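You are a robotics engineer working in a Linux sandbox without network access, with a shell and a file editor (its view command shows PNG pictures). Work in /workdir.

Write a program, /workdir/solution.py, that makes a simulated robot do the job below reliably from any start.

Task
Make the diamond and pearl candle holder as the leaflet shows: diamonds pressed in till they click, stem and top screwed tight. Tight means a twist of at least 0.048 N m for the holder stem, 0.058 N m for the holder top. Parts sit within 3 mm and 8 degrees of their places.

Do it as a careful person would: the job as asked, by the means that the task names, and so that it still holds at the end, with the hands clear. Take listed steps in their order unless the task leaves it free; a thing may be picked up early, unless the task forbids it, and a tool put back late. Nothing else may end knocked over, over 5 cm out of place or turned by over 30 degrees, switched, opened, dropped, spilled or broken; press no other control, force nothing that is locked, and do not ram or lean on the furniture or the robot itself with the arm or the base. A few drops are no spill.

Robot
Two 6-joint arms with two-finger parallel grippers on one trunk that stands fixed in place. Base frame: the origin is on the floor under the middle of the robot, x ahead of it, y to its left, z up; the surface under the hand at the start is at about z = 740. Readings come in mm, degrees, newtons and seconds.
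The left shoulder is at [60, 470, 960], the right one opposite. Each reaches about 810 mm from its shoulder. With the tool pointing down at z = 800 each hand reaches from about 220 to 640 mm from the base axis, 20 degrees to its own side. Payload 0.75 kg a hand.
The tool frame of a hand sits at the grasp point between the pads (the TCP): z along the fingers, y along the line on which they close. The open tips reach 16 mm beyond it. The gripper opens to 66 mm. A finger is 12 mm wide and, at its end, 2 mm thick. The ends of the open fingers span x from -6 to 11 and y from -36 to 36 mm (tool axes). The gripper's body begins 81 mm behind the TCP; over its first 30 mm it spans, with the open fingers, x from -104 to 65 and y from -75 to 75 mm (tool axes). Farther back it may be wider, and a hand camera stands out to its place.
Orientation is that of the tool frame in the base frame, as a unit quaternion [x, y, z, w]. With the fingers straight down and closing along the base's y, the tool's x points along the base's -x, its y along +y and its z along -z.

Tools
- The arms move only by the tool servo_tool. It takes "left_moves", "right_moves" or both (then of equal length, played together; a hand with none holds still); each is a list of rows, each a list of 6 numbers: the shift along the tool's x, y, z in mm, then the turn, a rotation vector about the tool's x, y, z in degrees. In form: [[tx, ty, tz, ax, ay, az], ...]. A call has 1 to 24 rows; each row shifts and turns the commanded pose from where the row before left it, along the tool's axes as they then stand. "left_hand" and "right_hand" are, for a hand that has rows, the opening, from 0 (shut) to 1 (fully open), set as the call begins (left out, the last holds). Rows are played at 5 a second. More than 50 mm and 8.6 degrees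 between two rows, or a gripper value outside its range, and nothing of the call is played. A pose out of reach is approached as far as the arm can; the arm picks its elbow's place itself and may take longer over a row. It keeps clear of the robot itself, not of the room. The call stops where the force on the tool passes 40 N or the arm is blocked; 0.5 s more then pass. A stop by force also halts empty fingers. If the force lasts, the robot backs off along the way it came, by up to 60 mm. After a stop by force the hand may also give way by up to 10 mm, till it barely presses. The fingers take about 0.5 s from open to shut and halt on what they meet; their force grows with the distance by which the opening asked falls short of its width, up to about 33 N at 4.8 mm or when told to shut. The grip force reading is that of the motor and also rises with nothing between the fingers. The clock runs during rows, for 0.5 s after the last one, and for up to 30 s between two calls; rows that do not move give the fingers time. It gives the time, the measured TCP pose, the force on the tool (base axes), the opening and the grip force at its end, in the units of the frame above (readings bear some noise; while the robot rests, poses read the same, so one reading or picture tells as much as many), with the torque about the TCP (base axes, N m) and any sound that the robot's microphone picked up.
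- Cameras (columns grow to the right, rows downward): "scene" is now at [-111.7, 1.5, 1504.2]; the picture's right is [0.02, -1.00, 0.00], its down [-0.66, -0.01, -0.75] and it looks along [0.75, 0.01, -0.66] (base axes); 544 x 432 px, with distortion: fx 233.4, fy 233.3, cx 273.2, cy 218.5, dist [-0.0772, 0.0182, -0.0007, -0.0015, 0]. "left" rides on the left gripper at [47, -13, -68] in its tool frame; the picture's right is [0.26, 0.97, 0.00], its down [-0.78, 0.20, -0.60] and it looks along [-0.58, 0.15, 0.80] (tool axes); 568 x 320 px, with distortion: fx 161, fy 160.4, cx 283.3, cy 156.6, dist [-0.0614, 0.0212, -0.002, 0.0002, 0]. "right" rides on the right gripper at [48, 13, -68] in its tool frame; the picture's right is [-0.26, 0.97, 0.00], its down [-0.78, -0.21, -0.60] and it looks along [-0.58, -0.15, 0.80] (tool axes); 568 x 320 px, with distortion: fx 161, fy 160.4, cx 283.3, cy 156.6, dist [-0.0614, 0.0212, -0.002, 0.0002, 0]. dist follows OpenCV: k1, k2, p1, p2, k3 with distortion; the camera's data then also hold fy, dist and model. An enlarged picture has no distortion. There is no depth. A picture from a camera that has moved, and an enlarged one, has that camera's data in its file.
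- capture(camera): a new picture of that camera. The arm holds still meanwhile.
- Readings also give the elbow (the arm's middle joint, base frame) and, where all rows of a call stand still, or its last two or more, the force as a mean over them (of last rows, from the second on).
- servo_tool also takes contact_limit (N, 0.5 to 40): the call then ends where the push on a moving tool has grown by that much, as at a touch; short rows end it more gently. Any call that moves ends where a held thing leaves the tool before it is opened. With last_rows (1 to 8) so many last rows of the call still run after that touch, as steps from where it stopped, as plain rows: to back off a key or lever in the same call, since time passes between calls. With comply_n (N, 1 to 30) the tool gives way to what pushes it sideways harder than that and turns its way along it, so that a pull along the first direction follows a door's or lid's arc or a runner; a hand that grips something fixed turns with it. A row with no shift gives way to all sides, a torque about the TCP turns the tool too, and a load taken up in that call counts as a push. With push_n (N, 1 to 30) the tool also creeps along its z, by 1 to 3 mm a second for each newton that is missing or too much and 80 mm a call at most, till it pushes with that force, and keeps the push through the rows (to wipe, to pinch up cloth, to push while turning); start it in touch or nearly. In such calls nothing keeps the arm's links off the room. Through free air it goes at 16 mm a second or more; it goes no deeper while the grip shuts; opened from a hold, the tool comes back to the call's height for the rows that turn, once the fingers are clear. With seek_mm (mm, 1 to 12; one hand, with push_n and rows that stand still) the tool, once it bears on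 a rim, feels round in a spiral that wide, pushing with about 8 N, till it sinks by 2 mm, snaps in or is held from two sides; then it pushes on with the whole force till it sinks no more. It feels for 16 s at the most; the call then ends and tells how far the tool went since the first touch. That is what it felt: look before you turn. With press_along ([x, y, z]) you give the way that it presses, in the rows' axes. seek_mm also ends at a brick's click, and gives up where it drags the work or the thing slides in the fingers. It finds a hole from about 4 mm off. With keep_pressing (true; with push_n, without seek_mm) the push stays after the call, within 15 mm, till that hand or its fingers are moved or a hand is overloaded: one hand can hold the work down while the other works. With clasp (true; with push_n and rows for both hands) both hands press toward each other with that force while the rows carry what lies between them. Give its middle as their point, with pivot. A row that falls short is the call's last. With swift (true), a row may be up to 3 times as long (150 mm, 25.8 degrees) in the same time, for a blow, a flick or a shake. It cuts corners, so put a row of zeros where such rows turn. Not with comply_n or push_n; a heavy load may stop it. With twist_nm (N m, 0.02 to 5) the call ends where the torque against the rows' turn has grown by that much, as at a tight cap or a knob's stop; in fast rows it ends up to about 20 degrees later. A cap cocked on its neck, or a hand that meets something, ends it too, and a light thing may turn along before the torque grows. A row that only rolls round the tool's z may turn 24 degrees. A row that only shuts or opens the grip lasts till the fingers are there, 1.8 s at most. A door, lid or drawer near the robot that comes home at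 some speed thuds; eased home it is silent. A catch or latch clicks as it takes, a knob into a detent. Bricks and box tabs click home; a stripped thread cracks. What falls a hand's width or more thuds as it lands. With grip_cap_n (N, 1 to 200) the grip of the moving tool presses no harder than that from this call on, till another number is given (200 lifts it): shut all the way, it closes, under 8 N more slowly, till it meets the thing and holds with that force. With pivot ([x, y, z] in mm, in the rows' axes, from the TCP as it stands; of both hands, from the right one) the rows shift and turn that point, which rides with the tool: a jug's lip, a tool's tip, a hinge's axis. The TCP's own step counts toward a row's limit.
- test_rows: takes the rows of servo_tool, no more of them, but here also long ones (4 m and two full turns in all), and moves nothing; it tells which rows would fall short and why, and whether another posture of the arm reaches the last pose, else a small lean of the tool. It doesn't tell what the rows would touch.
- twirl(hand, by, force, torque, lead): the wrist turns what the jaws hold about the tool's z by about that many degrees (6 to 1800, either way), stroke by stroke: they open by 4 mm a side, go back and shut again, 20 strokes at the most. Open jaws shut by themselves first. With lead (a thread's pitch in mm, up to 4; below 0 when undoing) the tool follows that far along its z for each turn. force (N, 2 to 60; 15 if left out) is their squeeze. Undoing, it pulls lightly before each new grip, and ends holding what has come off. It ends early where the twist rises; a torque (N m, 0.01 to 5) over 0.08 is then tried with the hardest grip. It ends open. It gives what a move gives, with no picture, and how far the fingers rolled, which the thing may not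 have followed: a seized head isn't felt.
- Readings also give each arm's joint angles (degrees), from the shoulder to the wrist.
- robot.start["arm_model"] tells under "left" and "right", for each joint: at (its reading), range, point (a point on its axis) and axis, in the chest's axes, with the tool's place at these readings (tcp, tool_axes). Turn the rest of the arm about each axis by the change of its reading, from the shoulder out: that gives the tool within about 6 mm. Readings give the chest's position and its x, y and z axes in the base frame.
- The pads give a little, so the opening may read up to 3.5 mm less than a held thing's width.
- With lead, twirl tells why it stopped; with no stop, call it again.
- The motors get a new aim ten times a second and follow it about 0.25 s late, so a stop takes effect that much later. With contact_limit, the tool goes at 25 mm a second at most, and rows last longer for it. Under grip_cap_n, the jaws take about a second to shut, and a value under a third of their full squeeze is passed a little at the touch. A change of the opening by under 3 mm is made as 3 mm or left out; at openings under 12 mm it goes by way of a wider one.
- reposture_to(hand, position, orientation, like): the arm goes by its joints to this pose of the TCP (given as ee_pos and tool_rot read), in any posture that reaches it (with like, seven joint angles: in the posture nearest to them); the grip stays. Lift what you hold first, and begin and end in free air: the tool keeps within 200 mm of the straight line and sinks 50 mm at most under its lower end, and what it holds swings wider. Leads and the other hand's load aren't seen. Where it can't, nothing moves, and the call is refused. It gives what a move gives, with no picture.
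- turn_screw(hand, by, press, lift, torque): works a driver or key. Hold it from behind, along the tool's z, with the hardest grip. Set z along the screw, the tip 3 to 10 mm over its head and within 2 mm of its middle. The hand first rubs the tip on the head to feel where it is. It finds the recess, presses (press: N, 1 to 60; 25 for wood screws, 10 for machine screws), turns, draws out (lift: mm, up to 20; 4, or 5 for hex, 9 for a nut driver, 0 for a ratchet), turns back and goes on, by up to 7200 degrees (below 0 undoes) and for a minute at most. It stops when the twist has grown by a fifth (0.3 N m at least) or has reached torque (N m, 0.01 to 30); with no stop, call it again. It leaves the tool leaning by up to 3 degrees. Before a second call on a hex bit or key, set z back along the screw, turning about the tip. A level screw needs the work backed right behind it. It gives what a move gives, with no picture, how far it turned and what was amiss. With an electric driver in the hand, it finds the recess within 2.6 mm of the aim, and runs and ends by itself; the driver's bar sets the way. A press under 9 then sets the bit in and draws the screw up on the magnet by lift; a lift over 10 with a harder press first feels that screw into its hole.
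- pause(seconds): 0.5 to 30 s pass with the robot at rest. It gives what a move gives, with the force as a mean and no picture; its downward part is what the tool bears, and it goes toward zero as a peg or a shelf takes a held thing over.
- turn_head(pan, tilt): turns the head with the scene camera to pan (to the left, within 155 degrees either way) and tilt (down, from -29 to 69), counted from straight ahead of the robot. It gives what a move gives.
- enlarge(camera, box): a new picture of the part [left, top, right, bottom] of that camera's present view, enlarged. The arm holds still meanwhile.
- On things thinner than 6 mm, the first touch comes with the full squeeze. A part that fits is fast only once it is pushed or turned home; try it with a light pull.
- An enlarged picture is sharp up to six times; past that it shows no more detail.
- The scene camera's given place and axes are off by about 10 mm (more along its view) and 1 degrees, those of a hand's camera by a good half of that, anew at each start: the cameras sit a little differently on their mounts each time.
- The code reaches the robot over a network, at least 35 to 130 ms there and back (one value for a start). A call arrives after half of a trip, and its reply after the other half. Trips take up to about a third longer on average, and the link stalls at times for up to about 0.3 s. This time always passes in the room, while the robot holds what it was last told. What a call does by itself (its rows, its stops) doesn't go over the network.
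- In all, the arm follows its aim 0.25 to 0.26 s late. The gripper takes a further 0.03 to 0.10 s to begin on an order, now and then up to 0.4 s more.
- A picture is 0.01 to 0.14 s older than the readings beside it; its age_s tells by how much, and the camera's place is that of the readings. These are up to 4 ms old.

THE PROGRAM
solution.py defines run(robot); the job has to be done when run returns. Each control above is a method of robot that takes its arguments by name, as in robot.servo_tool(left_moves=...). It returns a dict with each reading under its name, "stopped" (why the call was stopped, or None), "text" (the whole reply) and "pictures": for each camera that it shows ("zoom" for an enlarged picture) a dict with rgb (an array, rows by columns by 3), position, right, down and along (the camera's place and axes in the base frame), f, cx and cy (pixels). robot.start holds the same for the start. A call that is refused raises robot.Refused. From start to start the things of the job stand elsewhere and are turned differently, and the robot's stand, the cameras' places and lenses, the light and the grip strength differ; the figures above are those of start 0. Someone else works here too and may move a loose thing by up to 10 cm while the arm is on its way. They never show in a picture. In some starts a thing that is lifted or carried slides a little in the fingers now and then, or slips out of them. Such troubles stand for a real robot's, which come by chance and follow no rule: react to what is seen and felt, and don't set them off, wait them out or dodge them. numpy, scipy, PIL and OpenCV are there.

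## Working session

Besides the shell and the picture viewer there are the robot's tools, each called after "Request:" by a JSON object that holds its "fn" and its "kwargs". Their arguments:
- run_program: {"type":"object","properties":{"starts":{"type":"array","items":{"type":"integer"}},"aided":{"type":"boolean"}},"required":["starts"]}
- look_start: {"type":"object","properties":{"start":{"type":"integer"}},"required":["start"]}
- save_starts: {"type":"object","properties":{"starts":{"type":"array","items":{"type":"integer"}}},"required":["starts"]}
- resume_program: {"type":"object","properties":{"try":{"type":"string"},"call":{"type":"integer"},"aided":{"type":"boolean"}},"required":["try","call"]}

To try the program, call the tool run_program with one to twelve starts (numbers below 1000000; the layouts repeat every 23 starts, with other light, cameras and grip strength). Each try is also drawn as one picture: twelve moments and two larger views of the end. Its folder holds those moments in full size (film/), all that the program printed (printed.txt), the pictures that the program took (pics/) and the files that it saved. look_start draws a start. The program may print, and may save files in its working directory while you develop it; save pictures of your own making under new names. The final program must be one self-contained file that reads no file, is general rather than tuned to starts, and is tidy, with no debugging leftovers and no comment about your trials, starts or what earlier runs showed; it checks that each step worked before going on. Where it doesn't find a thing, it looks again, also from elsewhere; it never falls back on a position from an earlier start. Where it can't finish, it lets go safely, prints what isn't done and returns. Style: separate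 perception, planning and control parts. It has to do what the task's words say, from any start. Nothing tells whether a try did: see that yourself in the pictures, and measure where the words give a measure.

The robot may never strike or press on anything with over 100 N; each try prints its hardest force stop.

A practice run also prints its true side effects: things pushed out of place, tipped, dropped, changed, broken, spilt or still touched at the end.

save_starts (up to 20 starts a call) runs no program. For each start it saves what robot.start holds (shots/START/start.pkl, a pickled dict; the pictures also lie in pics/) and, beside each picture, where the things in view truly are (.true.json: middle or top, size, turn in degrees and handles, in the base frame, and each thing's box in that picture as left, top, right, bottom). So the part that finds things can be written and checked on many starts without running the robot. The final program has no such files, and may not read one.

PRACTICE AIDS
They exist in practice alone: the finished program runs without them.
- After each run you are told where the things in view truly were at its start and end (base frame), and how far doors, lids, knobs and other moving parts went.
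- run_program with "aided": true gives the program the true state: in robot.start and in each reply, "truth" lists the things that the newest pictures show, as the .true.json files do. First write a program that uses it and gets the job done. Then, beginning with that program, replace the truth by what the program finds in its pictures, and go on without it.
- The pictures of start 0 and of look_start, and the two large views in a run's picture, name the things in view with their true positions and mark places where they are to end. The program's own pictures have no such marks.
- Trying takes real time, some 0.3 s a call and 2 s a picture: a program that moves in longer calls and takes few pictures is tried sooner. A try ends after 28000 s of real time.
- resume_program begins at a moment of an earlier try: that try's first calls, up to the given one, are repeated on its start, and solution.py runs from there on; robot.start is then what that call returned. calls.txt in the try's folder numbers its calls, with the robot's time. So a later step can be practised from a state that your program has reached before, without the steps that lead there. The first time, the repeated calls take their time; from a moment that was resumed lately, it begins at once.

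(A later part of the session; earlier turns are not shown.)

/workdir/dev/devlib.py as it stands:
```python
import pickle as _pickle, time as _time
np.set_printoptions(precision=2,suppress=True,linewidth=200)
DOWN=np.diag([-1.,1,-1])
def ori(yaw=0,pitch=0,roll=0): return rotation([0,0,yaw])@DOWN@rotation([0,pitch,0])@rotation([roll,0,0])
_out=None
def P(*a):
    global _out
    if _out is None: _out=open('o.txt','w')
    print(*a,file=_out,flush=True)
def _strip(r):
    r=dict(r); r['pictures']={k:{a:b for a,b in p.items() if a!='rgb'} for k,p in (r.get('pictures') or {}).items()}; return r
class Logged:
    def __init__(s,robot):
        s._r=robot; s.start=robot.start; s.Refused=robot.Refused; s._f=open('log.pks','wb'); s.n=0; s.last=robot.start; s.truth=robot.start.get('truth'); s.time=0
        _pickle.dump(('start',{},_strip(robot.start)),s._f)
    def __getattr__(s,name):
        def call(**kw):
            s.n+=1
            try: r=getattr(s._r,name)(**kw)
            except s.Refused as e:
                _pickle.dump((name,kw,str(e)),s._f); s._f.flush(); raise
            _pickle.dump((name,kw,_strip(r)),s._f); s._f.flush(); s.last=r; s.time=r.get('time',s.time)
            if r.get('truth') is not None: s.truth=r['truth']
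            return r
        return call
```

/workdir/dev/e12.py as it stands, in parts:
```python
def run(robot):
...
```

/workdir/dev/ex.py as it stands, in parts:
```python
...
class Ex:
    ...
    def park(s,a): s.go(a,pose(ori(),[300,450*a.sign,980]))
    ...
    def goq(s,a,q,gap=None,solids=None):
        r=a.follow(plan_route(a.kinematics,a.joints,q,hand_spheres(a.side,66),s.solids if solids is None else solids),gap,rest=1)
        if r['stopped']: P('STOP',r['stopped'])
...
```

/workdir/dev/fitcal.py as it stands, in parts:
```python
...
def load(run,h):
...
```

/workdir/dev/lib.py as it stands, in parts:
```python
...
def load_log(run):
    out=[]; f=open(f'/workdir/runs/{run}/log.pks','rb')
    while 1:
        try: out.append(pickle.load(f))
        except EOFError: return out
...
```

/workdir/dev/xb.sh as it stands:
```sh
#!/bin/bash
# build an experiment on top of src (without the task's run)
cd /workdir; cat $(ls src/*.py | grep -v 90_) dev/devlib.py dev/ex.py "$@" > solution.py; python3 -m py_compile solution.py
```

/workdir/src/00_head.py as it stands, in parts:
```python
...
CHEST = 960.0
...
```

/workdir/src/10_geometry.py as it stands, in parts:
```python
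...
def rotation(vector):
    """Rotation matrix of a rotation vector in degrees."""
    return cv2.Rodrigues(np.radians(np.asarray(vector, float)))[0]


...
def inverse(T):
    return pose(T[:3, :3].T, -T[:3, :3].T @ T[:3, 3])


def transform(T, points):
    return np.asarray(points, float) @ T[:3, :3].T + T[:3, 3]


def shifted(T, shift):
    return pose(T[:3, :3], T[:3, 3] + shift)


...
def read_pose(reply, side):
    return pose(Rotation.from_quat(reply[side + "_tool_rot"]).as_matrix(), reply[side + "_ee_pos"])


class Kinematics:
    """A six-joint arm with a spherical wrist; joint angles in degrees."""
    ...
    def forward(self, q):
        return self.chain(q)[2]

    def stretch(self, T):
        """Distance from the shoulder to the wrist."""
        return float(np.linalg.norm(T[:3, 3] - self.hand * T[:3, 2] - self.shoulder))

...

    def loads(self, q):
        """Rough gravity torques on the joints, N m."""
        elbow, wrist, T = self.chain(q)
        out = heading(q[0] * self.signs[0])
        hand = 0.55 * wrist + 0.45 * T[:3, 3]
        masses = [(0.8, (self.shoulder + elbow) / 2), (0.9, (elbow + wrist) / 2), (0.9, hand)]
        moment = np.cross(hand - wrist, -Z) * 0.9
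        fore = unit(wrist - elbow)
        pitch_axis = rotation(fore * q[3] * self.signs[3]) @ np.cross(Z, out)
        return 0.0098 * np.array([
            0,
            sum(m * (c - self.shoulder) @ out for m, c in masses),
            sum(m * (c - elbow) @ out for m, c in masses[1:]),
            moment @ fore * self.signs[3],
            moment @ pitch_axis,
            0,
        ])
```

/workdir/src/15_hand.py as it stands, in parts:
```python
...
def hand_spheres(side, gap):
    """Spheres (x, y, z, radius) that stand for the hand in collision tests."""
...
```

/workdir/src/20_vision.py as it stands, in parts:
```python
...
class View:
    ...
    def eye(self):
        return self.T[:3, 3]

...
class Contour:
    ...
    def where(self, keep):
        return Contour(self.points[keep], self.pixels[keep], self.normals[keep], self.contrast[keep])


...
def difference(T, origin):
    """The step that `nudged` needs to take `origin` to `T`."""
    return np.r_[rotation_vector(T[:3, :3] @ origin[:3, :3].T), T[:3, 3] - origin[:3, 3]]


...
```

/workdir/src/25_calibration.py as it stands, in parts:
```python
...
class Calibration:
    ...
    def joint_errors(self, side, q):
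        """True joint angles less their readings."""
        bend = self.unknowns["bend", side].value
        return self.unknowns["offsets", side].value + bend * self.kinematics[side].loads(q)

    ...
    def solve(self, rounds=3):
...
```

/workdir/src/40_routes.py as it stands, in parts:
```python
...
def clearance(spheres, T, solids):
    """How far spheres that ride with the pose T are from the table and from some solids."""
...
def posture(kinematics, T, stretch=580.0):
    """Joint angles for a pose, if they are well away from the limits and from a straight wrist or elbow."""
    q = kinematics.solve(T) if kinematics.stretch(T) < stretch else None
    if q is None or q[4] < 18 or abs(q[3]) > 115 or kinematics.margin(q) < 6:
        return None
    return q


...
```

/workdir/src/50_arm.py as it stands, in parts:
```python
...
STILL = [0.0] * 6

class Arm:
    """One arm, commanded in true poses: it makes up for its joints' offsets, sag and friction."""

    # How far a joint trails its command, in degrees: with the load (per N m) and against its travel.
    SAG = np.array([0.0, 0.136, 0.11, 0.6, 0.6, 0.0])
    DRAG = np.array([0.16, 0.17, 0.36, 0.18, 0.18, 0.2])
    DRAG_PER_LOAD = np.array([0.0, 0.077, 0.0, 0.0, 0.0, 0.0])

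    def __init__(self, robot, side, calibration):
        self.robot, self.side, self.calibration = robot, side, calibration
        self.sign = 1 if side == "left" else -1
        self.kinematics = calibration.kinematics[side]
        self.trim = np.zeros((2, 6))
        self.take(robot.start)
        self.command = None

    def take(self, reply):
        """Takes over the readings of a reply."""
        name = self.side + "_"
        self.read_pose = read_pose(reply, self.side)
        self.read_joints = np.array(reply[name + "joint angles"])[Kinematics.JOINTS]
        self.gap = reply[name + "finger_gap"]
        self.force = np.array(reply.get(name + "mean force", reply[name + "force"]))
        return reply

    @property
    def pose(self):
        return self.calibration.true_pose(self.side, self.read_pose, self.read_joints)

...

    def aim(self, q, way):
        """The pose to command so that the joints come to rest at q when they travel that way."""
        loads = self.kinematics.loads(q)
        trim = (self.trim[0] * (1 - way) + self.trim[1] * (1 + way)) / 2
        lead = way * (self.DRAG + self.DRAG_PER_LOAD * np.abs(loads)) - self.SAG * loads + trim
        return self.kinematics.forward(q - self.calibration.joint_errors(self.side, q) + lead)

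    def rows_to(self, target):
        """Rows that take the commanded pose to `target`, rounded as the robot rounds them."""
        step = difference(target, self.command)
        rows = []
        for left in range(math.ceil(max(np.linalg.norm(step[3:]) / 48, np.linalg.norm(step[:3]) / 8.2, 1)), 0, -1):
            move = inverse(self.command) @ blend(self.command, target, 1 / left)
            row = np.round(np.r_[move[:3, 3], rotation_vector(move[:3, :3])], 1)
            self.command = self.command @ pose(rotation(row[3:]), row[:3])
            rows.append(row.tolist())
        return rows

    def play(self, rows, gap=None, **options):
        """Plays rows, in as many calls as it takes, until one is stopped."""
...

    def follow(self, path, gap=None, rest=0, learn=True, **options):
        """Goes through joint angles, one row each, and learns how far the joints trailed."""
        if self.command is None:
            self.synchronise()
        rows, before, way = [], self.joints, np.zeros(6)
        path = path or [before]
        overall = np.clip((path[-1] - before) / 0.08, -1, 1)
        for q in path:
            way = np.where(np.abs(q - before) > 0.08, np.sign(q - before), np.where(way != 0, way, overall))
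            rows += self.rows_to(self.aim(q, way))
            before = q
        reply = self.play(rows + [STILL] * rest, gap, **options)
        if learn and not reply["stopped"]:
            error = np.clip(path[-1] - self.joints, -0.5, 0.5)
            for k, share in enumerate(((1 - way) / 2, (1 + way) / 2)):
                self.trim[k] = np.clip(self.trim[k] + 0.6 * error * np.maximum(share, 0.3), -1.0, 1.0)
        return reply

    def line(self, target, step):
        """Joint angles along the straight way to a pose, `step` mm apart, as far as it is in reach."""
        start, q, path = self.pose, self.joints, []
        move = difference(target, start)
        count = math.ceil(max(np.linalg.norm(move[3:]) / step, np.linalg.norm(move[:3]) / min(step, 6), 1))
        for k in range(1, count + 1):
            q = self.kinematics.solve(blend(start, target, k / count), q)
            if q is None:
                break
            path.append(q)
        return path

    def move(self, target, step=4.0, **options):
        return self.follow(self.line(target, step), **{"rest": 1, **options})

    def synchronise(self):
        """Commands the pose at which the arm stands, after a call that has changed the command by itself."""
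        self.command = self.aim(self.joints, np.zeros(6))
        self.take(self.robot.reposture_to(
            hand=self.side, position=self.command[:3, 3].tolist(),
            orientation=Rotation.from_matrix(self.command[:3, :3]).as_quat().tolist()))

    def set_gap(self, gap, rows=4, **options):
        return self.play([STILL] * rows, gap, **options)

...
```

Request:
{"fn": "resume_program", "kwargs": {"try": "015_start3", "call": 133, "aided": true}}

```text
start 3: the program ran to its end; ended at 413 s after 37 calls; force stops 0; side effects: ch stem is still touched; picture: runs/018_start3/film.png
truly, at the start (base frame, mm): holder foot middle [469.0, -4.0, 749.0], turned -172.0 degrees; large white pearl middle [493.0, -123.0, 762.0], turned -108.0 degrees; large pink pearl middle [587.0, -206.0, 762.0], turned -138.0 degrees; large white pearl middle [483.0, -356.0, 750.0], turned 44.0 degrees; pearl band middle [584.0, -313.0, 755.0], turned 134.0 degrees; votive candle middle [506.0, -267.0, 779.0], turned 104.0 degrees; large diamond middle [599.0, 356.0, 749.0], turned -87.0 degrees; large diamond middle [465.0, 220.0, 761.0], turned -90.0 degrees; large diamond middle [465.0, 168.0, 761.0], turned -90.0 degrees; large diamond middle [457.0, 335.0, 749.0], turned 53.0 degrees; large diamond middle [626.0, 168.0, 753.0], turned -34.0 degrees; large diamond middle [515.0, 168.0, 761.0], turned -90.0 degrees; holder stem middle [575.0, 220.0, 793.0], turned -90.0 degrees; holder top middle [520.0, 107.0, 764.0], turned -113.0 degrees; pearl stand middle [535.0, -203.0, 750.0], turned -85.0 degrees; diamond stand middle [520.0, 220.0, 747.0], turned -90.0 degrees
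truly, at the end (base frame, mm): holder foot middle [323.0, 7.0, 749.0], turned -143.0 degrees; large white pearl middle [493.0, -123.0, 762.0], turned -108.0 degrees; large pink pearl middle [587.0, -206.0, 762.0], turned -138.0 degrees; large white pearl middle [483.0, -356.0, 750.0], turned 44.0 degrees; pearl band middle [584.0, -313.0, 755.0], turned 134.0 degrees; votive candle middle [506.0, -267.0, 779.0], turned 104.0 degrees; large diamond middle [599.0, 356.0, 749.0], turned -87.0 degrees; large diamond middle [319.0, 38.0, 763.0], turned -132.0 degrees; large diamond middle [295.0, 19.0, 764.0], turned -114.0 degrees; large diamond middle [457.0, 335.0, 749.0], turned 53.0 degrees; large diamond middle [626.0, 168.0, 753.0], turned -34.0 degrees; large diamond middle [515.0, 168.0, 761.0], turned -90.0 degrees; holder stem middle [323.0, 7.0, 795.0], turned 107.0 degrees; holder top middle [520.0, 107.0, 764.0], turned -113.0 degrees; diamond stand middle [520.0, 220.0, 747.0], turned -90.0 degrees; pearl stand middle [535.0, -203.0, 750.0], turned -85.0 degrees
```

```bash
cd /workdir && cut -c1-430 runs/018*/o.txt
```

```text
grasp (0, 340, 35.59650248593516)
down t212 [328.91  27.22 794.84] F [ 1.9 -1.6  2.9] M [0.22 0.15 0.03] gap 0.0 grip 26.0 
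[326.25  26.69 791.3 ]
push t215 [329.53  27.04 790.04] F [-5.9  10.65 19.49] M [ 0.12  0.23 -0.06] gap 0.0 grip 25.9 heard: snap
   T holder foot [336.0, 0.0, 749.0] yaw -125.0 tilt 0 [740.0, 758.0]
   T large diamond [323.0, 28.0, 763.0] yaw -115.0 tilt 0 [749.0, 776.0]
   T large diamond [305.0, 3.0, 764.0] yaw -114.0 tilt 0 [750.0, 777.0]
grasp (0, 340, 35.59650248593516)
down t222 [306.33   0.01 794.43] F [ 0.7 -3.   3.2] M [ 0.24  0.12 -0.04] gap 0.0 grip 26.0 
[308.6    1.21 791.3 ]
push t225 [307.09  -3.76 790.84] F [-3.19  4.55 18.89] M [ 0.37  0.27 -0.01] gap 0.0 grip 25.7 
   T holder foot [336.0, 0.0, 749.0] yaw -125.0 tilt 0 [740.0, 758.0]
   T large diamond [323.0, 28.0, 763.0] yaw -115.0 tilt 0 [749.0, 776.0]
   T large diamond [305.0, 1.0, 764.0] yaw -114.0 tilt 9 [748.0, 780.0]
grasp (0, 110, 14.831886293005482)
down t237 [572.97 225.44 822.76] F [-6.   2.7  2.9] M [ 0.17  0.16 -0.03] gap 30.0 grip 0.0 
[573.8  223.29 826.  ]
shut t239 [573.19 225.12 821.48] F [-3.54  1.82  3.65] M [0.09 0.25 0.01] gap 6.7 grip 33.7 
held [ 5.91  0.   73.44]
lift t241 [575.28 223.91 856.75] F [ 2.2 -0.1 -6. ] M [-0.1  -0.28 -0.03] gap 6.7 grip 33.2 
[{'name': 'holder stem', 'centre': [578.0, 219.0, 828.0], 'size': [18.0, 18.0, 89.0], 'yaw': -90.0, 'tilt': 0, 'foot_top_z': [783.0, 872.0]}]
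grasp (0, 70, 73.53703870968309)
foot [336.2   -0.02 738.62] -124.67992679257236 0.6325361338858932
above t249 [337.02   5.03 833.58] F [-0.5 -0.5  2.1] M [ 0.22  0.13 -0.02] gap 6.7 grip 33.3 
[338.22   5.53 829.56]
   T holder foot [336.0, 0.0, 749.0] yaw -125.0 tilt 0 [740.0, 758.0]
   T holder stem [335.0, 0.0, 807.0] yaw -130.0 tilt 0 [762.0, 851.0]
in t251 [337.55   5.03 826.99] F [ 1.1 -1.9  2.9] M [0.23 0.14 0.  ] gap 6.7 grip 32.8 
   T holder foot [336.0, 0.0, 749.0] yaw -125.0 tilt 0 [740.0, 758.0]
   T holder stem [336.0, 0.0, 800.0] yaw -132.0 tilt 1 [755.0, 844.0]
push t253 [337.95   5.25 825.09] F [-0.15 -0.12  8.69] M [-0.3  -0.13 -0.04] gap 6.7 grip 32.9 
   T holder foot [336.0, 0.0, 749.0] yaw -125.0 tilt 0 [740.0, 758.0]
   T holder stem [336.0, 0.0, 798.0] yaw -132.0 tilt 0 [753.0, 843.0]
SAVED s4 call 29
twirl t291 [334.16   6.03 823.62] F [-5.05  8.36 -0.88] M [-0.06  0.    0.01] gap 33.7 grip 0.1 fingers rolled: 360.0 | strokes: 5
   T holder foot [332.0, 8.0, 749.0] yaw -140.0 tilt 0 [740.0, 758.0]
   T holder stem [332.0, 8.0, 797.0] yaw -131.0 tilt 0 [752.0, 841.0]
twirl t333 [331.18   6.42 816.76] F [ 5.28 -9.12  3.16] M [ 0.23  0.18 -0.04] gap 4.8 grip 32.5 fingers rolled: 95.0 | strokes: 5 | stopped: the arm has no room for the strokes
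   T holder foot [325.0, 7.0, 749.0] yaw -142.0 tilt 0 [740.0, 758.0]
   T holder stem [325.0, 7.0, 796.0] yaw 109.0 tilt 0 [752.0, 841.0]
twirl t386 [324.66   7.   813.07] F [-1.98  4.01 -0.63] M [-0.21 -0.11 -0.02] gap 11.8 grip 0.0 fingers rolled: 211.0 | strokes: 7 | stopped: it turns too hard, or the strokes slip, at about 0.10 N m
   T holder foot [325.0, 7.0, 749.0] yaw -142.0 tilt 0 [740.0, 758.0]
   T holder stem [325.0, 7.0, 795.0] yaw -149.0 tilt 0 [751.0, 840.0]
twirl t413 [322.14   7.42 813.04] F [ 5.4 -9.4  3.6] M [0.38 0.18 0.09] gap 6.7 grip 27.5 fingers rolled: 105.0 | strokes: 5 | stopped: the arm has no room for the strokes
   T holder foot [323.0, 7.0, 749.0] yaw -143.0 tilt 0 [740.0, 758.0]
   T holder stem [323.0, 7.0, 795.0] yaw 107.0 tilt 0 [750.0, 840.0]
SAVED s5 call 37
```

```bash
cd /workdir && cat > dev/servo.py <<'E'
import sys; sys.path.insert(0,'/workdir/dev')
from lib import *
def jac(K,q):
    T=K.forward(q); return np.array([difference(K.forward(q+.01*e),T)/.01 for e in np.eye(6)]).T
def servo_data(run,h):
    L=load_log(run); K=Kinematics(L[0][2]['arm_model'][h],np.array([0,0,CHEST])); cmd=None; out=[]; qp=None
    for i,(n,kw,r) in enumerate(L):
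        if isinstance(r,str) or 'left_ee_pos' not in r: continue
        T=read_pose(r,h); q=K.solve(T,np.array(r[h+'_joint angles'])[Kinematics.JOINTS]); path=[]
        if n=='reposture_to' and kw['hand']==h: cmd=pose(Rotation.from_quat(kw['orientation']).as_matrix(),kw['position'])
        elif n=='servo_tool' and h+'_moves' in kw and cmd is not None:
            path=[cmd]
            for w in kw[h+'_moves']: cmd=cmd@pose(rotation(w[3:]),w[:3]); path.append(cmd)
            if r['stopped'] or 'push_n' in kw: cmd=None
        elif n=='twirl': cmd=None
        if cmd is not None and path and q is not None:
            qs=[K.solve(p,q) for p in path]
            if all(a is not None for a in qs):
                qs=np.array(qs); way=np.zeros(6); v=np.zeros(6)
                for d in np.diff(qs,axis=0): way=np.where(np.abs(d)>.12,np.sign(d),way); v=np.where(np.abs(d)>.12,np.abs(d),v)
                J=jac(K,q); tau=J[:3].T@np.array(r[h+'_wrist_torque'])+np.degrees(J[3:].T)@np.array(r.get(h+'_mean force',r[h+'_force']))/1000
                out.append(dict(i=i,q=q,cmd=qs[-1],tau=-tau,way=way,v=v,ld=K.loads(q),dq=q-qp,qr=np.array(r[h+'_joint angles'])[Kinematics.JOINTS],qs=qs))
        qp=q
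    return K,out
if __name__=='__main__':
  for run,h in(('014_start2','left'),('014_start3','left'),('014_start8','left'),('014_start8','right'),('015_start3','left'),('015_start3','right')):
    K,D=servo_data(run,h); A={k:np.array([d[k] for d in D]) for k in D[0] if k!='qs'}; e=A['cmd']-A['q']; print(run,h,len(D),'ik-read',(A['q']-A['qr']).mean(0),(A['q']-A['qr']).std(0))
    for j in range(6):
        M=np.c_[A['tau'][:,j],A['ld'][:,j],np.ones(len(e))]; y=np.linalg.lstsq(M,e[:,j],rcond=None)[0]; m=(np.abs(A['dq'][:,j])>3)&(A['v'][:,j]>.3)
        t=A['tau'][m,j]*A['way'][m,j]; ee=(e[:,j]-M[:,1:]@y[1:])[m]*A['way'][m,j]
        print('  j%d compl %.3f sag %.3f c %.2f rms %.3f | fric tau %.2f+-%.2f  deg %.2f+-%.2f'%(j,*y,(e[:,j]-M@y).std(),np.median(t),t.std(),np.median(ee),ee.std()))
E
python3 dev/servo.py
```

```text
014_start2 left 41 ik-read [ 0.01  0.02 -0.   -0.04 -0.02  0.07] [0.05 0.04 0.06 0.1  0.08 0.1 ]
  j0 compl 0.026 sag 0.000 c 0.03 rms 0.153 | fric tau -0.01+-0.77  deg 0.04+-0.16
  j1 compl 0.244 sag 0.000 c -0.79 rms 0.578 | fric tau 0.47+-0.95  deg 0.65+-0.35
  j2 compl 0.179 sag -0.188 c 0.31 rms 0.214 | fric tau 2.10+-0.78  deg 0.33+-0.28
  j3 compl 0.174 sag -0.778 c -0.01 rms 0.289 | fric tau -0.00+-0.22  deg 0.22+-0.26
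  j4 compl 0.072 sag -0.422 c -0.25 rms 0.481 | fric tau -0.68+-1.40  deg 0.11+-0.32
  j5 compl -0.929 sag 0.000 c 0.06 rms 0.401 | fric tau 0.01+-0.05  deg 0.33+-0.31
014_start3 left 43 ik-read [ 0.    0.    0.03 -0.02 -0.04  0.08] [0.04 0.05 0.08 0.12 0.08 0.13]
  j0 compl -0.077 sag 0.000 c 0.06 rms 0.131 | fric tau 0.01+-0.62  deg 0.05+-0.15
  j1 compl 0.268 sag -0.013 c -0.65 rms 0.559 | fric tau 0.50+-1.08  deg 0.57+-0.30
  j2 compl 0.168 sag -0.168 c 0.07 rms 0.258 | fric tau 2.28+-0.89  deg 0.43+-0.25
  j3 compl -0.072 sag -0.712 c -0.11 rms 0.330 | fric tau -0.07+-0.26  deg 0.11+-0.38
  j4 compl 0.054 sag -0.088 c -0.03 rms 0.392 | fric tau -0.24+-1.38  deg 0.29+-0.23
  j5 compl 4.686 sag 0.000 c 0.13 rms 0.347 | fric tau 0.01+-0.04  deg 0.22+-0.40
014_start8 left 44 ik-read [-0.01 -0.01  0.01 -0.03 -0.01  0.1 ] [0.03 0.05 0.07 0.1  0.08 0.12]
  j0 compl -0.008 sag 0.000 c -0.03 rms 0.171 | fric tau 0.07+-0.76  deg 0.07+-0.18
  j1 compl 0.263 sag 0.033 c -0.90 rms 0.487 | fric tau 0.45+-0.95  deg 0.31+-0.46
  j2 compl 0.168 sag -0.176 c 0.19 rms 0.210 | fric tau 1.88+-0.75  deg 0.30+-0.24
  j3 compl -0.011 sag -0.623 c -0.03 rms 0.253 | fric tau -0.01+-0.23  deg 0.20+-0.26
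  j4 compl 0.051 sag -0.553 c -0.10 rms 0.457 | fric tau -0.36+-1.44  deg 0.19+-0.25
  j5 compl 1.473 sag 0.000 c -0.01 rms 0.375 | fric tau 0.02+-0.04  deg 0.19+-0.38
014_start8 right 45 ik-read [ 0.   -0.01  0.03 -0.01 -0.02  0.06] [0.04 0.04 0.08 0.11 0.08 0.13]
  j0 compl 0.044 sag 0.000 c -0.01 rms 0.159 | fric tau 0.17+-0.64  deg 0.08+-0.16
  j1 compl 0.235 sag -0.051 c -0.66 rms 0.479 | fric tau 0.49+-1.05  deg 0.51+-0.25
  j2 compl 0.127 sag -0.109 c 0.24 rms 0.458 | fric tau 2.26+-0.84  deg 0.37+-0.53
  j3 compl 0.210 sag -0.350 c -0.05 rms 0.230 | fric tau -0.05+-0.27  deg 0.02+-0.30
  j4 compl 0.164 sag -0.356 c 0.01 rms 0.432 | fric tau -0.86+-1.16  deg 0.08+-0.33
  j5 compl 2.962 sag 0.000 c -0.03 rms 0.316 | fric tau -0.01+-0.05  deg 0.15+-0.36
015_start3 left 60 ik-read [-0.   -0.01  0.02 -0.03 -0.04  0.06] [0.04 0.04 0.07 0.08 0.08 0.08]
  j0 compl -0.010 sag 0.000 c -0.04 rms 0.118 | fric tau -0.10+-0.32  deg 0.04+-0.14
  j1 compl 0.195 sag -0.034 c -0.39 rms 0.425 | fric tau 0.97+-1.44  deg 0.56+-0.44
  j2 compl 0.140 sag -0.552 c 1.55 rms 0.200 | fric tau 1.72+-0.85  deg 0.18+-0.22
  j3 compl -0.624 sag -0.980 c 0.03 rms 0.178 | fric tau -0.01+-0.20  deg -0.04+-0.28
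  j4 compl 0.308 sag -1.028 c -0.09 rms 0.452 | fric tau 0.11+-1.31  deg 0.11+-0.26
  j5 compl 2.984 sag 0.000 c -0.00 rms 0.285 | fric tau 0.02+-0.04  deg 0.05+-0.42
015_start3 right 24 ik-read [ 0.    0.01 -0.   -0.06  0.03  0.11] [0.04 0.06 0.09 0.1  0.1  0.1 ]
  j0 compl -0.167 sag 0.000 c -0.04 rms 0.117 | fric tau -0.25+-0.47  deg 0.13+-0.13
  j1 compl 0.370 sag 0.006 c -0.90 rms 0.504 | fric tau 0.36+-1.33  deg 0.54+-0.55
  j2 compl 0.153 sag -0.083 c -0.03 rms 0.297 | fric tau 2.09+-0.58  deg 0.32+-0.28
  j3 compl 0.171 sag -0.475 c 0.11 rms 0.256 | fric tau -0.14+-0.19  deg 0.06+-0.26
  j4 compl 0.082 sag -0.521 c -0.16 rms 0.207 | fric tau -0.15+-1.30  deg 0.20+-0.22
  j5 compl 1.701 sag 0.000 c -0.13 rms 0.293 | fric tau 0.01+-0.05  deg 0.22+-0.23
```

```bash
cd /workdir && python3 - <<'E'
import sys; sys.path.insert(0,'dev')
from servo import *
print(pickle.load(open('runs/015_start3/s3.pkl','rb'))['trim']['left'])
for run in('018_start3','015_start3'):
  K,D=servo_data(run,'left')
  for d in D[-34:] if run[:3]=='015' else D:
    e=d['cmd']-d['q']; print(d['i'],'dq',d['dq'][:5].round(1),'e',e[:5],'tau',d['tau'][:3].round(1),'ld %.1f'%d['ld'][1],'v1 %.2f'%d['v'][1])
E
```

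```text
[[ 0.02  0.02 -0.23  0.1  -0.02 -0.15]
 [-0.31 -0.02 -0.23 -0.09  0.16 -0.35]]
2 dq [-3.5 -1.8  5.5 -0.4 -3.7] e [ 0.24 -1.92 -0.31 -0.17 -0.02] tau [0.3 0.1 3.3] ld 8.9 v1 2.48
3 dq [ 0.1  1.6  0.6 -0.2 -2.4] e [ 0.17 -0.06 -0.51 -0.08  0.31] tau [0.4 1.6 1.3] ld 8.9 v1 0.34
7 dq [ 0.1 -2.3 -0.6  0.1  3.2] e [ 0.24 -2.19 -0.84  0.1   0.26] tau [ 0.6 -2.6 -1.4] ld 8.9 v1 0.36
8 dq [ 3.5  3.1 -5.3  0.1  2. ] e [-0.12 -0.5   0.19 -0.02 -0.29] tau [-0.3  1.4  1. ] ld 9.2 v1 2.40
9 dq [ 0.   1.3  1.1 -0.1 -2.5] e [-0.16 -0.26 -0.09 -0.08 -0.2 ] tau [-0.5  1.9  1.6] ld 9.2 v1 0.22
13 dq [-0.2 -2.1 -1.1 -0.1  4.7] e [-0.15 -2.32 -0.67 -0.15 -0.03] tau [-0.3 -2.6 -0.8] ld 9.1 v1 0.27
14 dq [-36.7   6.8 -21.   -0.2  13.9] e [ 0.01 -0.18 -1.23  0.12  0.02] tau [ 0.3 -1.  -3.2] ld 9.8 v1 3.19
16 dq [-0.1  2.1  2.3  0.3 -3.9] e [ 0.15 -0.4  -0.51  0.    0.01] tau [-0.1  0.5 -1.1] ld 9.8 v1 0.21
17 dq [ 0.   0.3 -0.3 -0.   0.1] e [ 0.12 -0.7  -0.18  0.02 -0.12] tau [ 0.1  1.3 -0.3] ld 9.9 v1 0.00
18 dq [ 0.  -2.  -3.   0.   4.3] e [ 0.22 -2.63 -0.51 -0.13 -0.15] tau [ 0.5 -2.9 -1. ] ld 9.8 v1 0.30
21 dq [33.9 -8.9 14.2 -0.1 -5.2] e [-0.06 -0.35  0.   -0.04 -0.28] tau [0.2 1.5 1. ] ld 9.2 v1 1.23
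23 dq [-0.1  2.6  2.5 -0.  -4.9] e [-0.21 -0.48 -0.05  0.15 -0.23] tau [-0.4  0.9  0.4] ld 9.3 v1 0.27
26 dq [-0.   0.4  0.6 -0.  -1.2] e [-0.22 -0.34 -0.15  0.11 -0.12] tau [-0.   1.6  1.2] ld 9.3 v1 0.15
81 dq [-0.   0.  -0.   0.1 -0.1] e [-0.04 -0.19 -0.21 -0.19 -0.11] tau [0.  2.5 1. ] ld 9.0 v1 0.16
82 dq [ 0.1  0.  -0.1 -0.2 -0.1] e [-0.11 -0.04 -0.15  0.01 -0.17] tau [-0.3  3.9  2. ] ld 9.0 v1 0.16
83 dq [-0.  -0.   0.1  0.1 -0.1] e [-0.08  0.15 -0.2  -0.08 -0.22] tau [-0.   4.4  1.1] ld 9.0 v1 0.16
86 dq [-0.   0.  -0.1  0.   0. ] e [-0.1  -1.23 -0.44  0.02 -0.02] tau [ 0.  -0.1  0.5] ld 9.0 v1 0.00
87 dq [ 0.  -4.8 -1.5  0.1  6.2] e [-0.13 -2.07 -0.93 -0.08  0.4 ] tau [-0.2 -2.2 -0.7] ld 8.9 v1 0.88
91 dq [-22.7  -0.2   4.   -0.4  -3.4] e [ 0.09 -0.24 -0.32  0.05 -0.01] tau [-0.1  1.7  1.6] ld 8.7 v1 1.24
93 dq [ 0.2  2.6  0.2 -0.1 -2.7] e [-0.02 -0.3  -0.08  0.48 -0.21] tau [-0.3  1.4  1.2] ld 8.8 v1 0.33
94 dq [ 0.   1.3  0.1  0.5 -1.2] e [-0.03 -0.52 -0.1   0.11 -0.18] tau [-0.4  2.1  1.9] ld 8.8 v1 0.23
95 dq [-0.   0.   0.1 -0.  -0.1] e [-0.02 -0.56 -0.18  0.11 -0.07] tau [-0.1  0.9 -0.1] ld 8.8 v1 0.00
96 dq [ 0.1 -4.7 -1.4 -0.2  6.2] e [-0.07 -2.12 -0.69 -0.03 -0.1 ] tau [-0.1 -2.5 -0.9] ld 8.7 v1 0.58
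98 dq [25.8  5.  -7.5 -0.1  2. ] e [-0.2  -0.48 -0.64  0.26 -0.14] tau [-0.4 -0.  -1.6] ld 9.1 v1 0.13
100 dq [-0.   1.7  1.2  0.1 -2.8] e [-0.2  -0.24 -0.27  0.35 -0.03] tau [-0.   1.8  1.2] ld 9.2 v1 0.35
101 dq [-0.1  1.2 -0.1  0.3 -0.5] e [-0.16 -0.46 -0.68  0.03 -0.35] tau [-0.2 -0.7 -3.3] ld 9.2 v1 0.27
102 dq [-0.   0.2 -0.1  0.1 -0.1] e [-0.12 -0.49 -0.52 -0.05 -0.39] tau [-0.3 -0.6 -2.8] ld 9.2 v1 0.15
103 dq [-0.   0.   0.1  0.1 -0.4] e [-0.1  -0.38 -0.58 -0.11 -0.18] tau [ 0.1  0.2 -1.5] ld 9.2 v1 0.15
104 dq [-0.   0.1 -0.1 -0.1  0. ] e [-0.06 -0.34 -0.5  -0.03 -0.4 ] tau [-0.   0.2 -1.5] ld 9.2 v1 0.16
105 dq [-0.   0.3 -0.  -0.1 -0.2] e [-0.03 -0.47 -0.46  0.05 -0.4 ] tau [-0.1 -0.2 -2.1] ld 9.2 v1 0.16
107 dq [-0.   0.1  0.1  0.1 -0.2] e [-0.03 -0.39 -0.53 -0.03 -0.32] tau [ 0.   0.5 -1.2] ld 9.2 v1 0.16
108 dq [-0.   0.1 -0.  -0.  -0. ] e [-0.02 -0.29 -0.51 -0.03 -0.44] tau [ 0.3  1.2 -1.2] ld 9.2 v1 0.16
109 dq [-0.  0. -0.  0.  0.] e [-0.01 -0.14 -0.48 -0.03 -0.61] tau [-0.   2.  -1.2] ld 9.2 v1 0.16
110 dq [-0.   0.  -0.1  0.1  0.1] e [ 0.04 -0.02 -0.4  -0.13 -0.88] tau [ 0.2  3.1 -1.1] ld 9.2 v1 0.16
112 dq [0. 0. 0. 0. 0.] e [ 0.03  0.14 -0.4  -0.13 -1.05] tau [ 0.   4.  -1.1] ld 9.2 v1 0.16
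113 dq [-0.   0.  -0.1  0.   0. ] e [ 0.04  0.26 -0.34 -0.13 -1.22] tau [ 0.   4.8 -1.1] ld 9.2 v1 0.16
114 dq [-0.  0. -0.  0.  0.] e [ 0.04  0.42 -0.33 -0.14 -1.39] tau [ 0.1  5.3 -1.1] ld 9.2 v1 0.16
115 dq [ 0.  0. -0.  0.  0.] e [ 0.04  0.55 -0.3  -0.14 -1.56] tau [ 0.1  6.2 -1. ] ld 9.2 v1 0.16
117 dq [-0.   0.  -0.1  0.   0. ] e [ 0.04  0.69 -0.25 -0.14 -1.75] tau [-0.1  7.1 -0.9] ld 9.2 v1 0.16
118 dq [ 0.  -0.   0.  -0.1 -0.1] e [ 0.02  0.85 -0.28 -0.04 -1.81] tau [ 0.1  7.8 -0.8] ld 9.2 v1 0.16
119 dq [-0.   0.   0.   0.1 -0.1] e [ 0.06  0.98 -0.29 -0.12 -1.83] tau [ 0.1 10.   1.5] ld 9.2 v1 0.17
120 dq [-0.   0.  -0.1  0.   0. ] e [ 0.06  1.12 -0.24 -0.12 -2.02] tau [-0.  10.4  1.3] ld 9.2 v1 0.17
122 dq [ 0.  -0.   0.  -0.1 -0.1] e [ 0.04  1.3  -0.28 -0.02 -2.09] tau [ 0.4 11.   1.1] ld 9.2 v1 0.17
123 dq [-0.  -0.   0.1  0.1 -0.1] e [ 0.07  1.49 -0.36 -0.1  -2.11] tau [ 0.1 11.2  0.5] ld 9.2 v1 0.17
124 dq [ 0.   0.  -0.  -0.1 -0.1] e [ 0.03  1.65 -0.35  0.   -2.2 ] tau [ 0.2 11.6  0.1] ld 9.2 v1 0.17
129 dq [ 0.3 -0.  -0.1 -0.  -0. ] e [-0.47 -1.31 -0.24  0.17 -0.18] tau [-0.3 -0.3 -0.2] ld 9.2 v1 0.00
130 dq [-0.1 -4.8 -0.9  0.2  5.7] e [-0.11 -2.09 -1.1  -0.15  0.41] tau [-0.2 -2.4 -0.9] ld 9.1 v1 0.86
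```

```bash
cd /workdir
python3 - <<'E'
s=open('src/10_geometry.py').read()
s=s.replace('''    def loads(self, q):''','''    def torques(self, q, force, point):
        """Torques in N m with which the joints exert a force at a point that rides with the tool."""
        local = transform(inverse(self.forward(q)), point)
        moved = np.array([transform(self.forward(q + 0.01 * e), local) for e in np.eye(6)])
        return np.degrees((moved - point) @ force / 0.01) / 1000

    def loads(self, q):''')
open('src/10_geometry.py','w').write(s)
s=open('src/50_arm.py').read()
a=s.index('class Arm:'); b=s.index('    def take(')
s=s[:a]+'''class Arm:
    """One arm, commanded in true poses: it makes up for its joints' offsets, sag and friction."""

    # How far a joint trails its command, in degrees: with its weight (per N m) and against its travel.
    SAG = np.array([0.0, 0.136, 0.11, 0.6, 0.6, 0.0])
    DRAG = np.array([0.15, 0.17, 0.33, 0.16, 0.18, 0.2])
    DRAG_PER_LOAD = np.array([0.0, 0.077, 0.0, 0.0, 0.0, 0.0])
    GIVE = np.array([0.4, 0.2, 0.17, 0.9, 0.9, 0.0])  # degrees for each N m of a push
    SLACK = np.array([0.06, 0.06, 0.1, 0.15, 0.15, 0.4])  # errors that are not worth a move

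    def __init__(self, robot, side, calibration):
        self.robot, self.side, self.calibration = robot, side, calibration
        self.sign = 1 if side == "left" else -1
        self.kinematics = calibration.kinematics[side]
        # What the joints need beyond that model, backward and forward: on the whole, and just here.
        self.trim, self.local = np.zeros((2, 6)), np.zeros((2, 6))
        self.take(robot.start)
        self.command = self.order = None

'''+s[b:]
a=s.index('    def aim('); b=s.index('    def rows_to(')
s=s[:a]+'''    def lead(self, q, way):
        """How far the command has to lie beyond q for the joints to come to rest there, travelling that way."""
        loads = self.kinematics.loads(q)
        learned = ((self.trim + self.local) * [(1 - way) / 2, (1 + way) / 2]).sum(0)
        return way * (self.DRAG + self.DRAG_PER_LOAD * np.abs(loads)) - self.SAG * loads + learned

    def rows_for(self, order):
        """Rows that command some true joint angles."""
        self.order = order
        return self.rows_to(self.kinematics.forward(order - self.calibration.joint_errors(self.side, order)))

'''+s[b:]
a=s.index('    def follow('); b=s.index('    def line(')
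s=s[:a]+'''    def follow(self, path, gap=None, rest=0, learn=True, **options):
        """Goes through joint angles, one row each, and learns how far the joints trailed."""
        if self.command is None:
            self.synchronise()
        start = self.joints
        path = np.array([start] + list(path))
        moving = np.abs(path - start).max(0) > self.SLACK
        held, rows, way = self.order, [], np.sign(path[-1] - start)
        self.local *= np.exp(-np.abs(path[-1] - start) / 6)
        for before, q in zip(path, path[1:]):
            way = np.where(np.abs(q - before) > 0.08, np.sign(q - before), way)
            rows += self.rows_for(np.where(moving, q + self.lead(q, way), held))
        reply = self.play(rows + [STILL] * rest or [STILL], gap, **options)
        if learn and len(path) > 1 and not reply["stopped"]:
            slow = moving & (np.abs(path[-1] - path[-2]) < 0.8)
            error = np.clip(path[-1] - self.joints, -0.5, 0.5) * [slow & (way < 0), slow & (way > 0)]
            self.local = np.clip(self.local + error, -0.6, 0.6)
            lasting = 0.2 * self.local * (error != 0) * (np.abs(path[-1] - start) > 0.5)
            self.trim, self.local = self.trim + lasting, self.local - lasting
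        return reply

'''+s[b:]
a=s.index('    def synchronise('); b=s.index('    def set_gap(')
s=s[:a]+'''    def settle(self, target, point=(0, 0, 0), across=0.6, along=1.0, tries=4):
        """Nudges a point of the tool to where it is in the target pose, without lifting it again."""
        for _ in range(tries):
            error = transform(target, point) - transform(self.pose, point)
            if np.hypot(*error[:2]) < across and error[2] > -along:
                break
            self.move(shifted(target, -Z * max(error[2], 0)), 2.0)

    def descend(self, target, point=(0, 0, 0), **tolerances):
        """Comes down onto a pose in shrinking steps, as the joints then stop closest to their aim."""
        for height, step in ((9.0, 7.0), (3.0, 3.0)):
            if self.pose[2, 3] > target[2, 3] + height + 2:
                self.move(shifted(target, Z * height), step)
        self.settle(target, point, **tolerances)

    def press(self, force, point=(0, 0, 0), rows=6):
        """Leans straight down with a point of the tool, more and more, up to about that many newtons."""
        q, held = self.joints, self.order
        torques = self.kinematics.torques(q, -Z * force, transform(self.pose, point))
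        extra = self.GIVE * torques
        return self.play([row for k in range(1, rows + 1) for row in self.rows_for(held + extra * k / rows)] + [STILL] * 2)

    def synchronise(self):
        """Commands the pose at which the arm stands, after a call that has changed the command by itself."""
        q = self.joints
        self.order = q + self.lead(q, np.zeros(6))
        self.command = self.kinematics.forward(self.order - self.calibration.joint_errors(self.side, q))
        self.take(self.robot.reposture_to(
            hand=self.side, position=self.command[:3, 3].tolist(),
            orientation=Rotation.from_matrix(self.command[:3, :3]).as_quat().tolist()))

'''+s[b:]
open('src/50_arm.py','w').write(s)
E
cat > dev/e13.py <<'E'
def run(robot):
    x=Ex(robot); r=x.robot; rng=np.random.default_rng(0)
    for a in(x.L,x.R): x.park(a)
    for a in(x.L,x.R):
        k=0
        while k<14:
            T=pose(ori(rng.uniform(0,360),rng.choice([0,0,-25,25,-45,45])),[rng.uniform(330,560),a.sign*rng.uniform(-30,400),rng.uniform(900,920)]); T[2,3]-=rng.uniform(0,90)*(T[0,3]<380)
            q=posture(a.kinematics,shifted(T,Z*30))
            if q is None or posture(a.kinematics,T) is None or clearance(hand_spheres(a.side,66),T,x.solids)<10: continue
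            k+=1; x.goq(a,q); o=[]; orig=a.move
            def mv(t,*aa,**kw): rep=orig(t,*aa,**kw); o.append(str((a.pose[:3,3]-t[:3,3]).round(1))); return rep
            a.move=mv; a.descend(T); del a.move; P(a.side,'%.0f'%a.kinematics.stretch(T),' '.join(o),'=> %.1f %.1f'%(np.hypot(*(a.pose-T)[:2,3]),(a.pose-T)[2,3]),difference(a.pose,T)[:3].round(1))
        P(a.trim); x.park(a)
E
dev/xb.sh dev/e13.py
```

```text
(no output)
```

Request:
{"fn": "run_program", "kwargs": {"starts": [3], "aided": true}}

```text
start 3: the program ran to its end; ended at 305 s after 170 calls; force stops 0; side effects: none; picture: runs/019_start3/film.png
truly, at the start (base frame, mm): holder foot middle [469.0, -4.0, 749.0], turned -172.0 degrees; large white pearl middle [493.0, -123.0, 762.0], turned -108.0 degrees; large pink pearl middle [587.0, -206.0, 762.0], turned -138.0 degrees; large white pearl middle [483.0, -356.0, 750.0], turned 44.0 degrees; pearl band middle [584.0, -313.0, 755.0], turned 134.0 degrees; votive candle middle [506.0, -267.0, 779.0], turned 104.0 degrees; large diamond middle [599.0, 356.0, 749.0], turned -87.0 degrees; large diamond middle [465.0, 220.0, 761.0], turned -90.0 degrees; large diamond middle [465.0, 168.0, 761.0], turned -90.0 degrees; large diamond middle [457.0, 335.0, 749.0], turned 53.0 degrees; large diamond middle [626.0, 168.0, 753.0], turned -34.0 degrees; large diamond middle [515.0, 168.0, 761.0], turned -90.0 degrees; holder stem middle [575.0, 220.0, 793.0], turned -90.0 degrees; holder top middle [520.0, 107.0, 764.0], turned -113.0 degrees; pearl stand middle [535.0, -203.0, 750.0], turned -85.0 degrees; diamond stand middle [520.0, 220.0, 747.0], turned -90.0 degrees
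truly, at the end (base frame, mm): holder foot middle [469.0, -4.0, 749.0], turned -172.0 degrees; large white pearl middle [493.0, -123.0, 762.0], turned -108.0 degrees; large pink pearl middle [587.0, -206.0, 762.0], turned -138.0 degrees; large white pearl middle [483.0, -356.0, 750.0], turned 44.0 degrees; pearl band middle [584.0, -313.0, 755.0], turned 134.0 degrees; votive candle middle [506.0, -267.0, 779.0], turned 104.0 degrees; large diamond middle [599.0, 356.0, 749.0], turned -87.0 degrees; large diamond middle [465.0, 220.0, 761.0], turned -90.0 degrees; large diamond middle [465.0, 168.0, 761.0], turned -90.0 degrees; large diamond middle [457.0, 335.0, 749.0], turned 53.0 degrees; large diamond middle [626.0, 168.0, 753.0], turned -34.0 degrees; large diamond middle [515.0, 168.0, 761.0], turned -90.0 degrees; holder stem middle [575.0, 220.0, 793.0], turned -90.0 degrees; holder top middle [520.0, 107.0, 764.0], turned -113.0 degrees; diamond stand middle [520.0, 220.0, 747.0], turned -90.0 degrees; pearl stand middle [535.0, -203.0, 750.0], turned -85.0 degrees
```

```bash
cd /workdir && cut -c1-200 runs/019*/o.txt
```

```text
left 536 [-0.2 -0.6  0.1] [-0.9 -0.2  0.1] [-1.   0.1 -2.2] [-1.1  0.   0.2] [-1.   0.   0.1] [0.2 0.2 0.4] => 0.3 -1.5 [ 0.1  0.1 -0.3]
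left 273 [-0.2  0.1 -0. ] [-0.3  1.2 -0.1] [-0.3  1.5 -0.1] [-1.2  0.6 -1.2] [-0.3  1.2 -0.7] [-0.2 -0.6 -0.5] => 0.6 -2.5 [-0.4 -0.1  0.1]
left 416 [-0.2  0.8  0.1] [ 0.3 -0.1  0. ] [0.3 0.  0.4] => 0.3 0.4 [-0.2  0.   0.3]
left 570 [-0.1  0.6  0.2] [-0.3 -0.3 -0. ] [-0.4 -0.1  0.1] => 0.4 0.1 [-0.1  0.   0.2]
left 495 [-0.4  0.5  0.6] [ 0.5 -0.4  0.6] [-0.1 -0.3 -0.7] => 0.3 -0.7 [ 0.1  0.2 -0.5]
left 543 [-0.7 -0.2 -0.3] [-0.7  0.8  0.4] [-0.5  0.2  0. ] => 0.5 0.0 [ 0.1  0.1 -0.1]
left 476 [ 1.4 -1.   1.9] [ 0.9 -0.9  0.8] [-0.1 -0.6 -1. ] [-0.9 -0.5 -0.1] [0.9 0.6 0.2] [-1.  -0.5 -0.4] => 1.1 -1.3 [-0.1  0.1  0.1]
left 450 [-0.6  0.5 -0.5] [-0.2  0.1  0. ] [ 0.4 -0.3 -1.6] => 0.5 -1.6 [-0.3  0.1 -0. ]
left 428 [ 0.1 -0.8 -0.2] [-0.6  0.6 -0.2] [ 0.1 -0.5 -0.2] => 0.6 -0.2 [-0.  -0.  -0.1]
left 510 [-0.4  0.4 -0.6] [ 0.4 -0.6 -0. ] [ 0.1 -0.4 -0.3] => 0.4 -0.3 [-0.   0.3  0.1]
left 520 [-0.1  0.4  0.4] [-0.3 -0.6 -0.1] [-0.2 -0.4  0.5] => 0.5 0.5 [-0.5  0.2 -0.2]
left 510 [ 0.8 -0.   0.1] [-0.3 -0.   0.1] [-0.7  0.4 -0.8] [-0.  -0.9 -1. ] [ 0.3 -0.9 -0.1] [-0.2  0.5  0.7] => 0.5 -1.2 [-0.2 -0.2  0.3]
left 555 [-0.4 -1.   0.2] [ 0.  -0.9 -2.7] [1.2 0.3 0.4] [ 0.   0.3 -1.6] => 0.3 -1.6 [ 0.3  0.1 -0.2]
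left 392 [-0.1  0.3  0.5] [ 0.2  0.2 -0.5] [-0.7  0.3 -0.4] [ 0.2 -0.8 -0.2] [ 0.2 -0.7 -0.4] [ 0.9  0.4 -0.3] => 0.9 -1.3 [-0.1 -0.2 -0.1]
[[ 0.01 -0.03  0.04  0.06 -0.11  0.06]
 [-0.04  0.04  0.02  0.04  0.08 -0.01]]
right 336 [ 0.9 -0.3  0.6] [-0.5 -0.3  0.3] [-1.  -0.3 -1.4] [-1.  -0.  -0.4] [-0.5  0.2  0.1] => 0.5 -1.7 [-0.   0.   0.2]
right 531 [0.2 0.1 1. ] [ 0.2 -0.4 -1.1] [ 0.2 -0.9 -0.7] [ 0.2 -0.9 -0.2] [ 0.2 -1.1 -0.7] [ 0.2 -1.  -0.2] => 1.0 -1.8 [-0.3 -0.  -0.2]
right 491 [0.7 0.2 1.7] [-0.2 -0.6 -0.4] [-0.1 -0.3 -0.8] => 0.3 -0.8 [-0.1  0.1 -0.1]
right 516 [ 0.1 -0.1  1.1] [-0.7 -0.4  0.6] [-0.7  0.  -0.3] [ 0.1  0.2 -0.2] => 0.3 -0.5 [-0.2 -0.  -0.3]
right 548 [0.  0.  0.2] [0.4 0.4 1.2] [-1.   0.8 -1.2] [ 0.4 -0.4 -0.9] => 0.6 -2.1 [ 0.1  0.3 -0.4]
right 481 [ 0.  -0.1  0.3] [ 0.1 -1.1 -0.3] [-0.7  0.6  0.2] [-0.7  0.5  0.1] [-0.7  0.7  0.2] [-0.9  0.1 -0.5] => 0.9 -0.5 [-0.   0.2  0.3]
right 520 [0.1 0.5 2.5] [-1.1 -0.4 -0.4] [ 0.1 -1.  -0.8] [ 0.4 -0.8 -0.4] [-0.1  0.7  0.5] [-0.2  0.1  0.5] => 0.3 -0.2 [ 0.   0.1 -0.1]
right 496 [0.8 0.6 0.5] [-0.5 -0.4 -0.4] [-0.9 -0.3  0.2] [ 0.5  0.5 -0.5] [0.5 0.5 0.2] [-0.5  0.2 -0.9] => 0.5 -1.2 [-0.1  0.2  0.2]
right 565 [-0.5  1.5  0.2] [ 0.5  0.3 -0.4] [ 0.5 -0.4  1.2] [ 0.7 -0.2  1.3] [ 0.1 -0.9 -1.4] [ 2.   1.5 -0.4] => 2.5 -1.8 [ 0.6 -0.7 -0.1]
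right 474 [ 0.6  0.2 -0. ] [ 0.1 -1.2 -0.3] [0.4 0.5 0.3] [-0.5 -0.1 -1.6] => 0.5 -1.6 [-0.1  0.4 -0.3]
right 359 [ 0.6 -1.3 -0.1] [0.3 0.6 0.3] [-0.4  0.6  0.7] [-1.1 -0.1 -1.1] [-0.7  0.1 -0.9] [-0.4  0.  -0.9] => 0.4 -2.9 [-0.1  0.2 -0.1]
right 559 [-0.5 -0.5  0.1] [ 0.4  0.2 -0.3] [ 0.2 -0.8 -2.2] [ 0.8 -0.8  0.5] [ 0.9 -0.7  0. ] [ 0.2 -0.2 -0.2] => 0.2 -1.9 [-0.1 -0.1  0.1]
right 382 [0.1 1.2 0.6] [-1.2 -0.5 -0.8] [-0.6 -0.4 -0.5] [ 0.7  1.  -0. ] [ 0.2  0.  -0.1] => 0.2 -0.6 [-0.1  0.   0.4]
right 431 [-0.6 -0.1  1.6] [-0.1  0.1 -0.5] [ 0.3  0.  -0.1] => 0.3 -0.1 [ 0.1  0.1 -0.2]
[[ 0.05  0.14 -0.02  0.06  0.03  0.05]
 [-0.    0.    0.05  0.06 -0.06 -0.07]]
```

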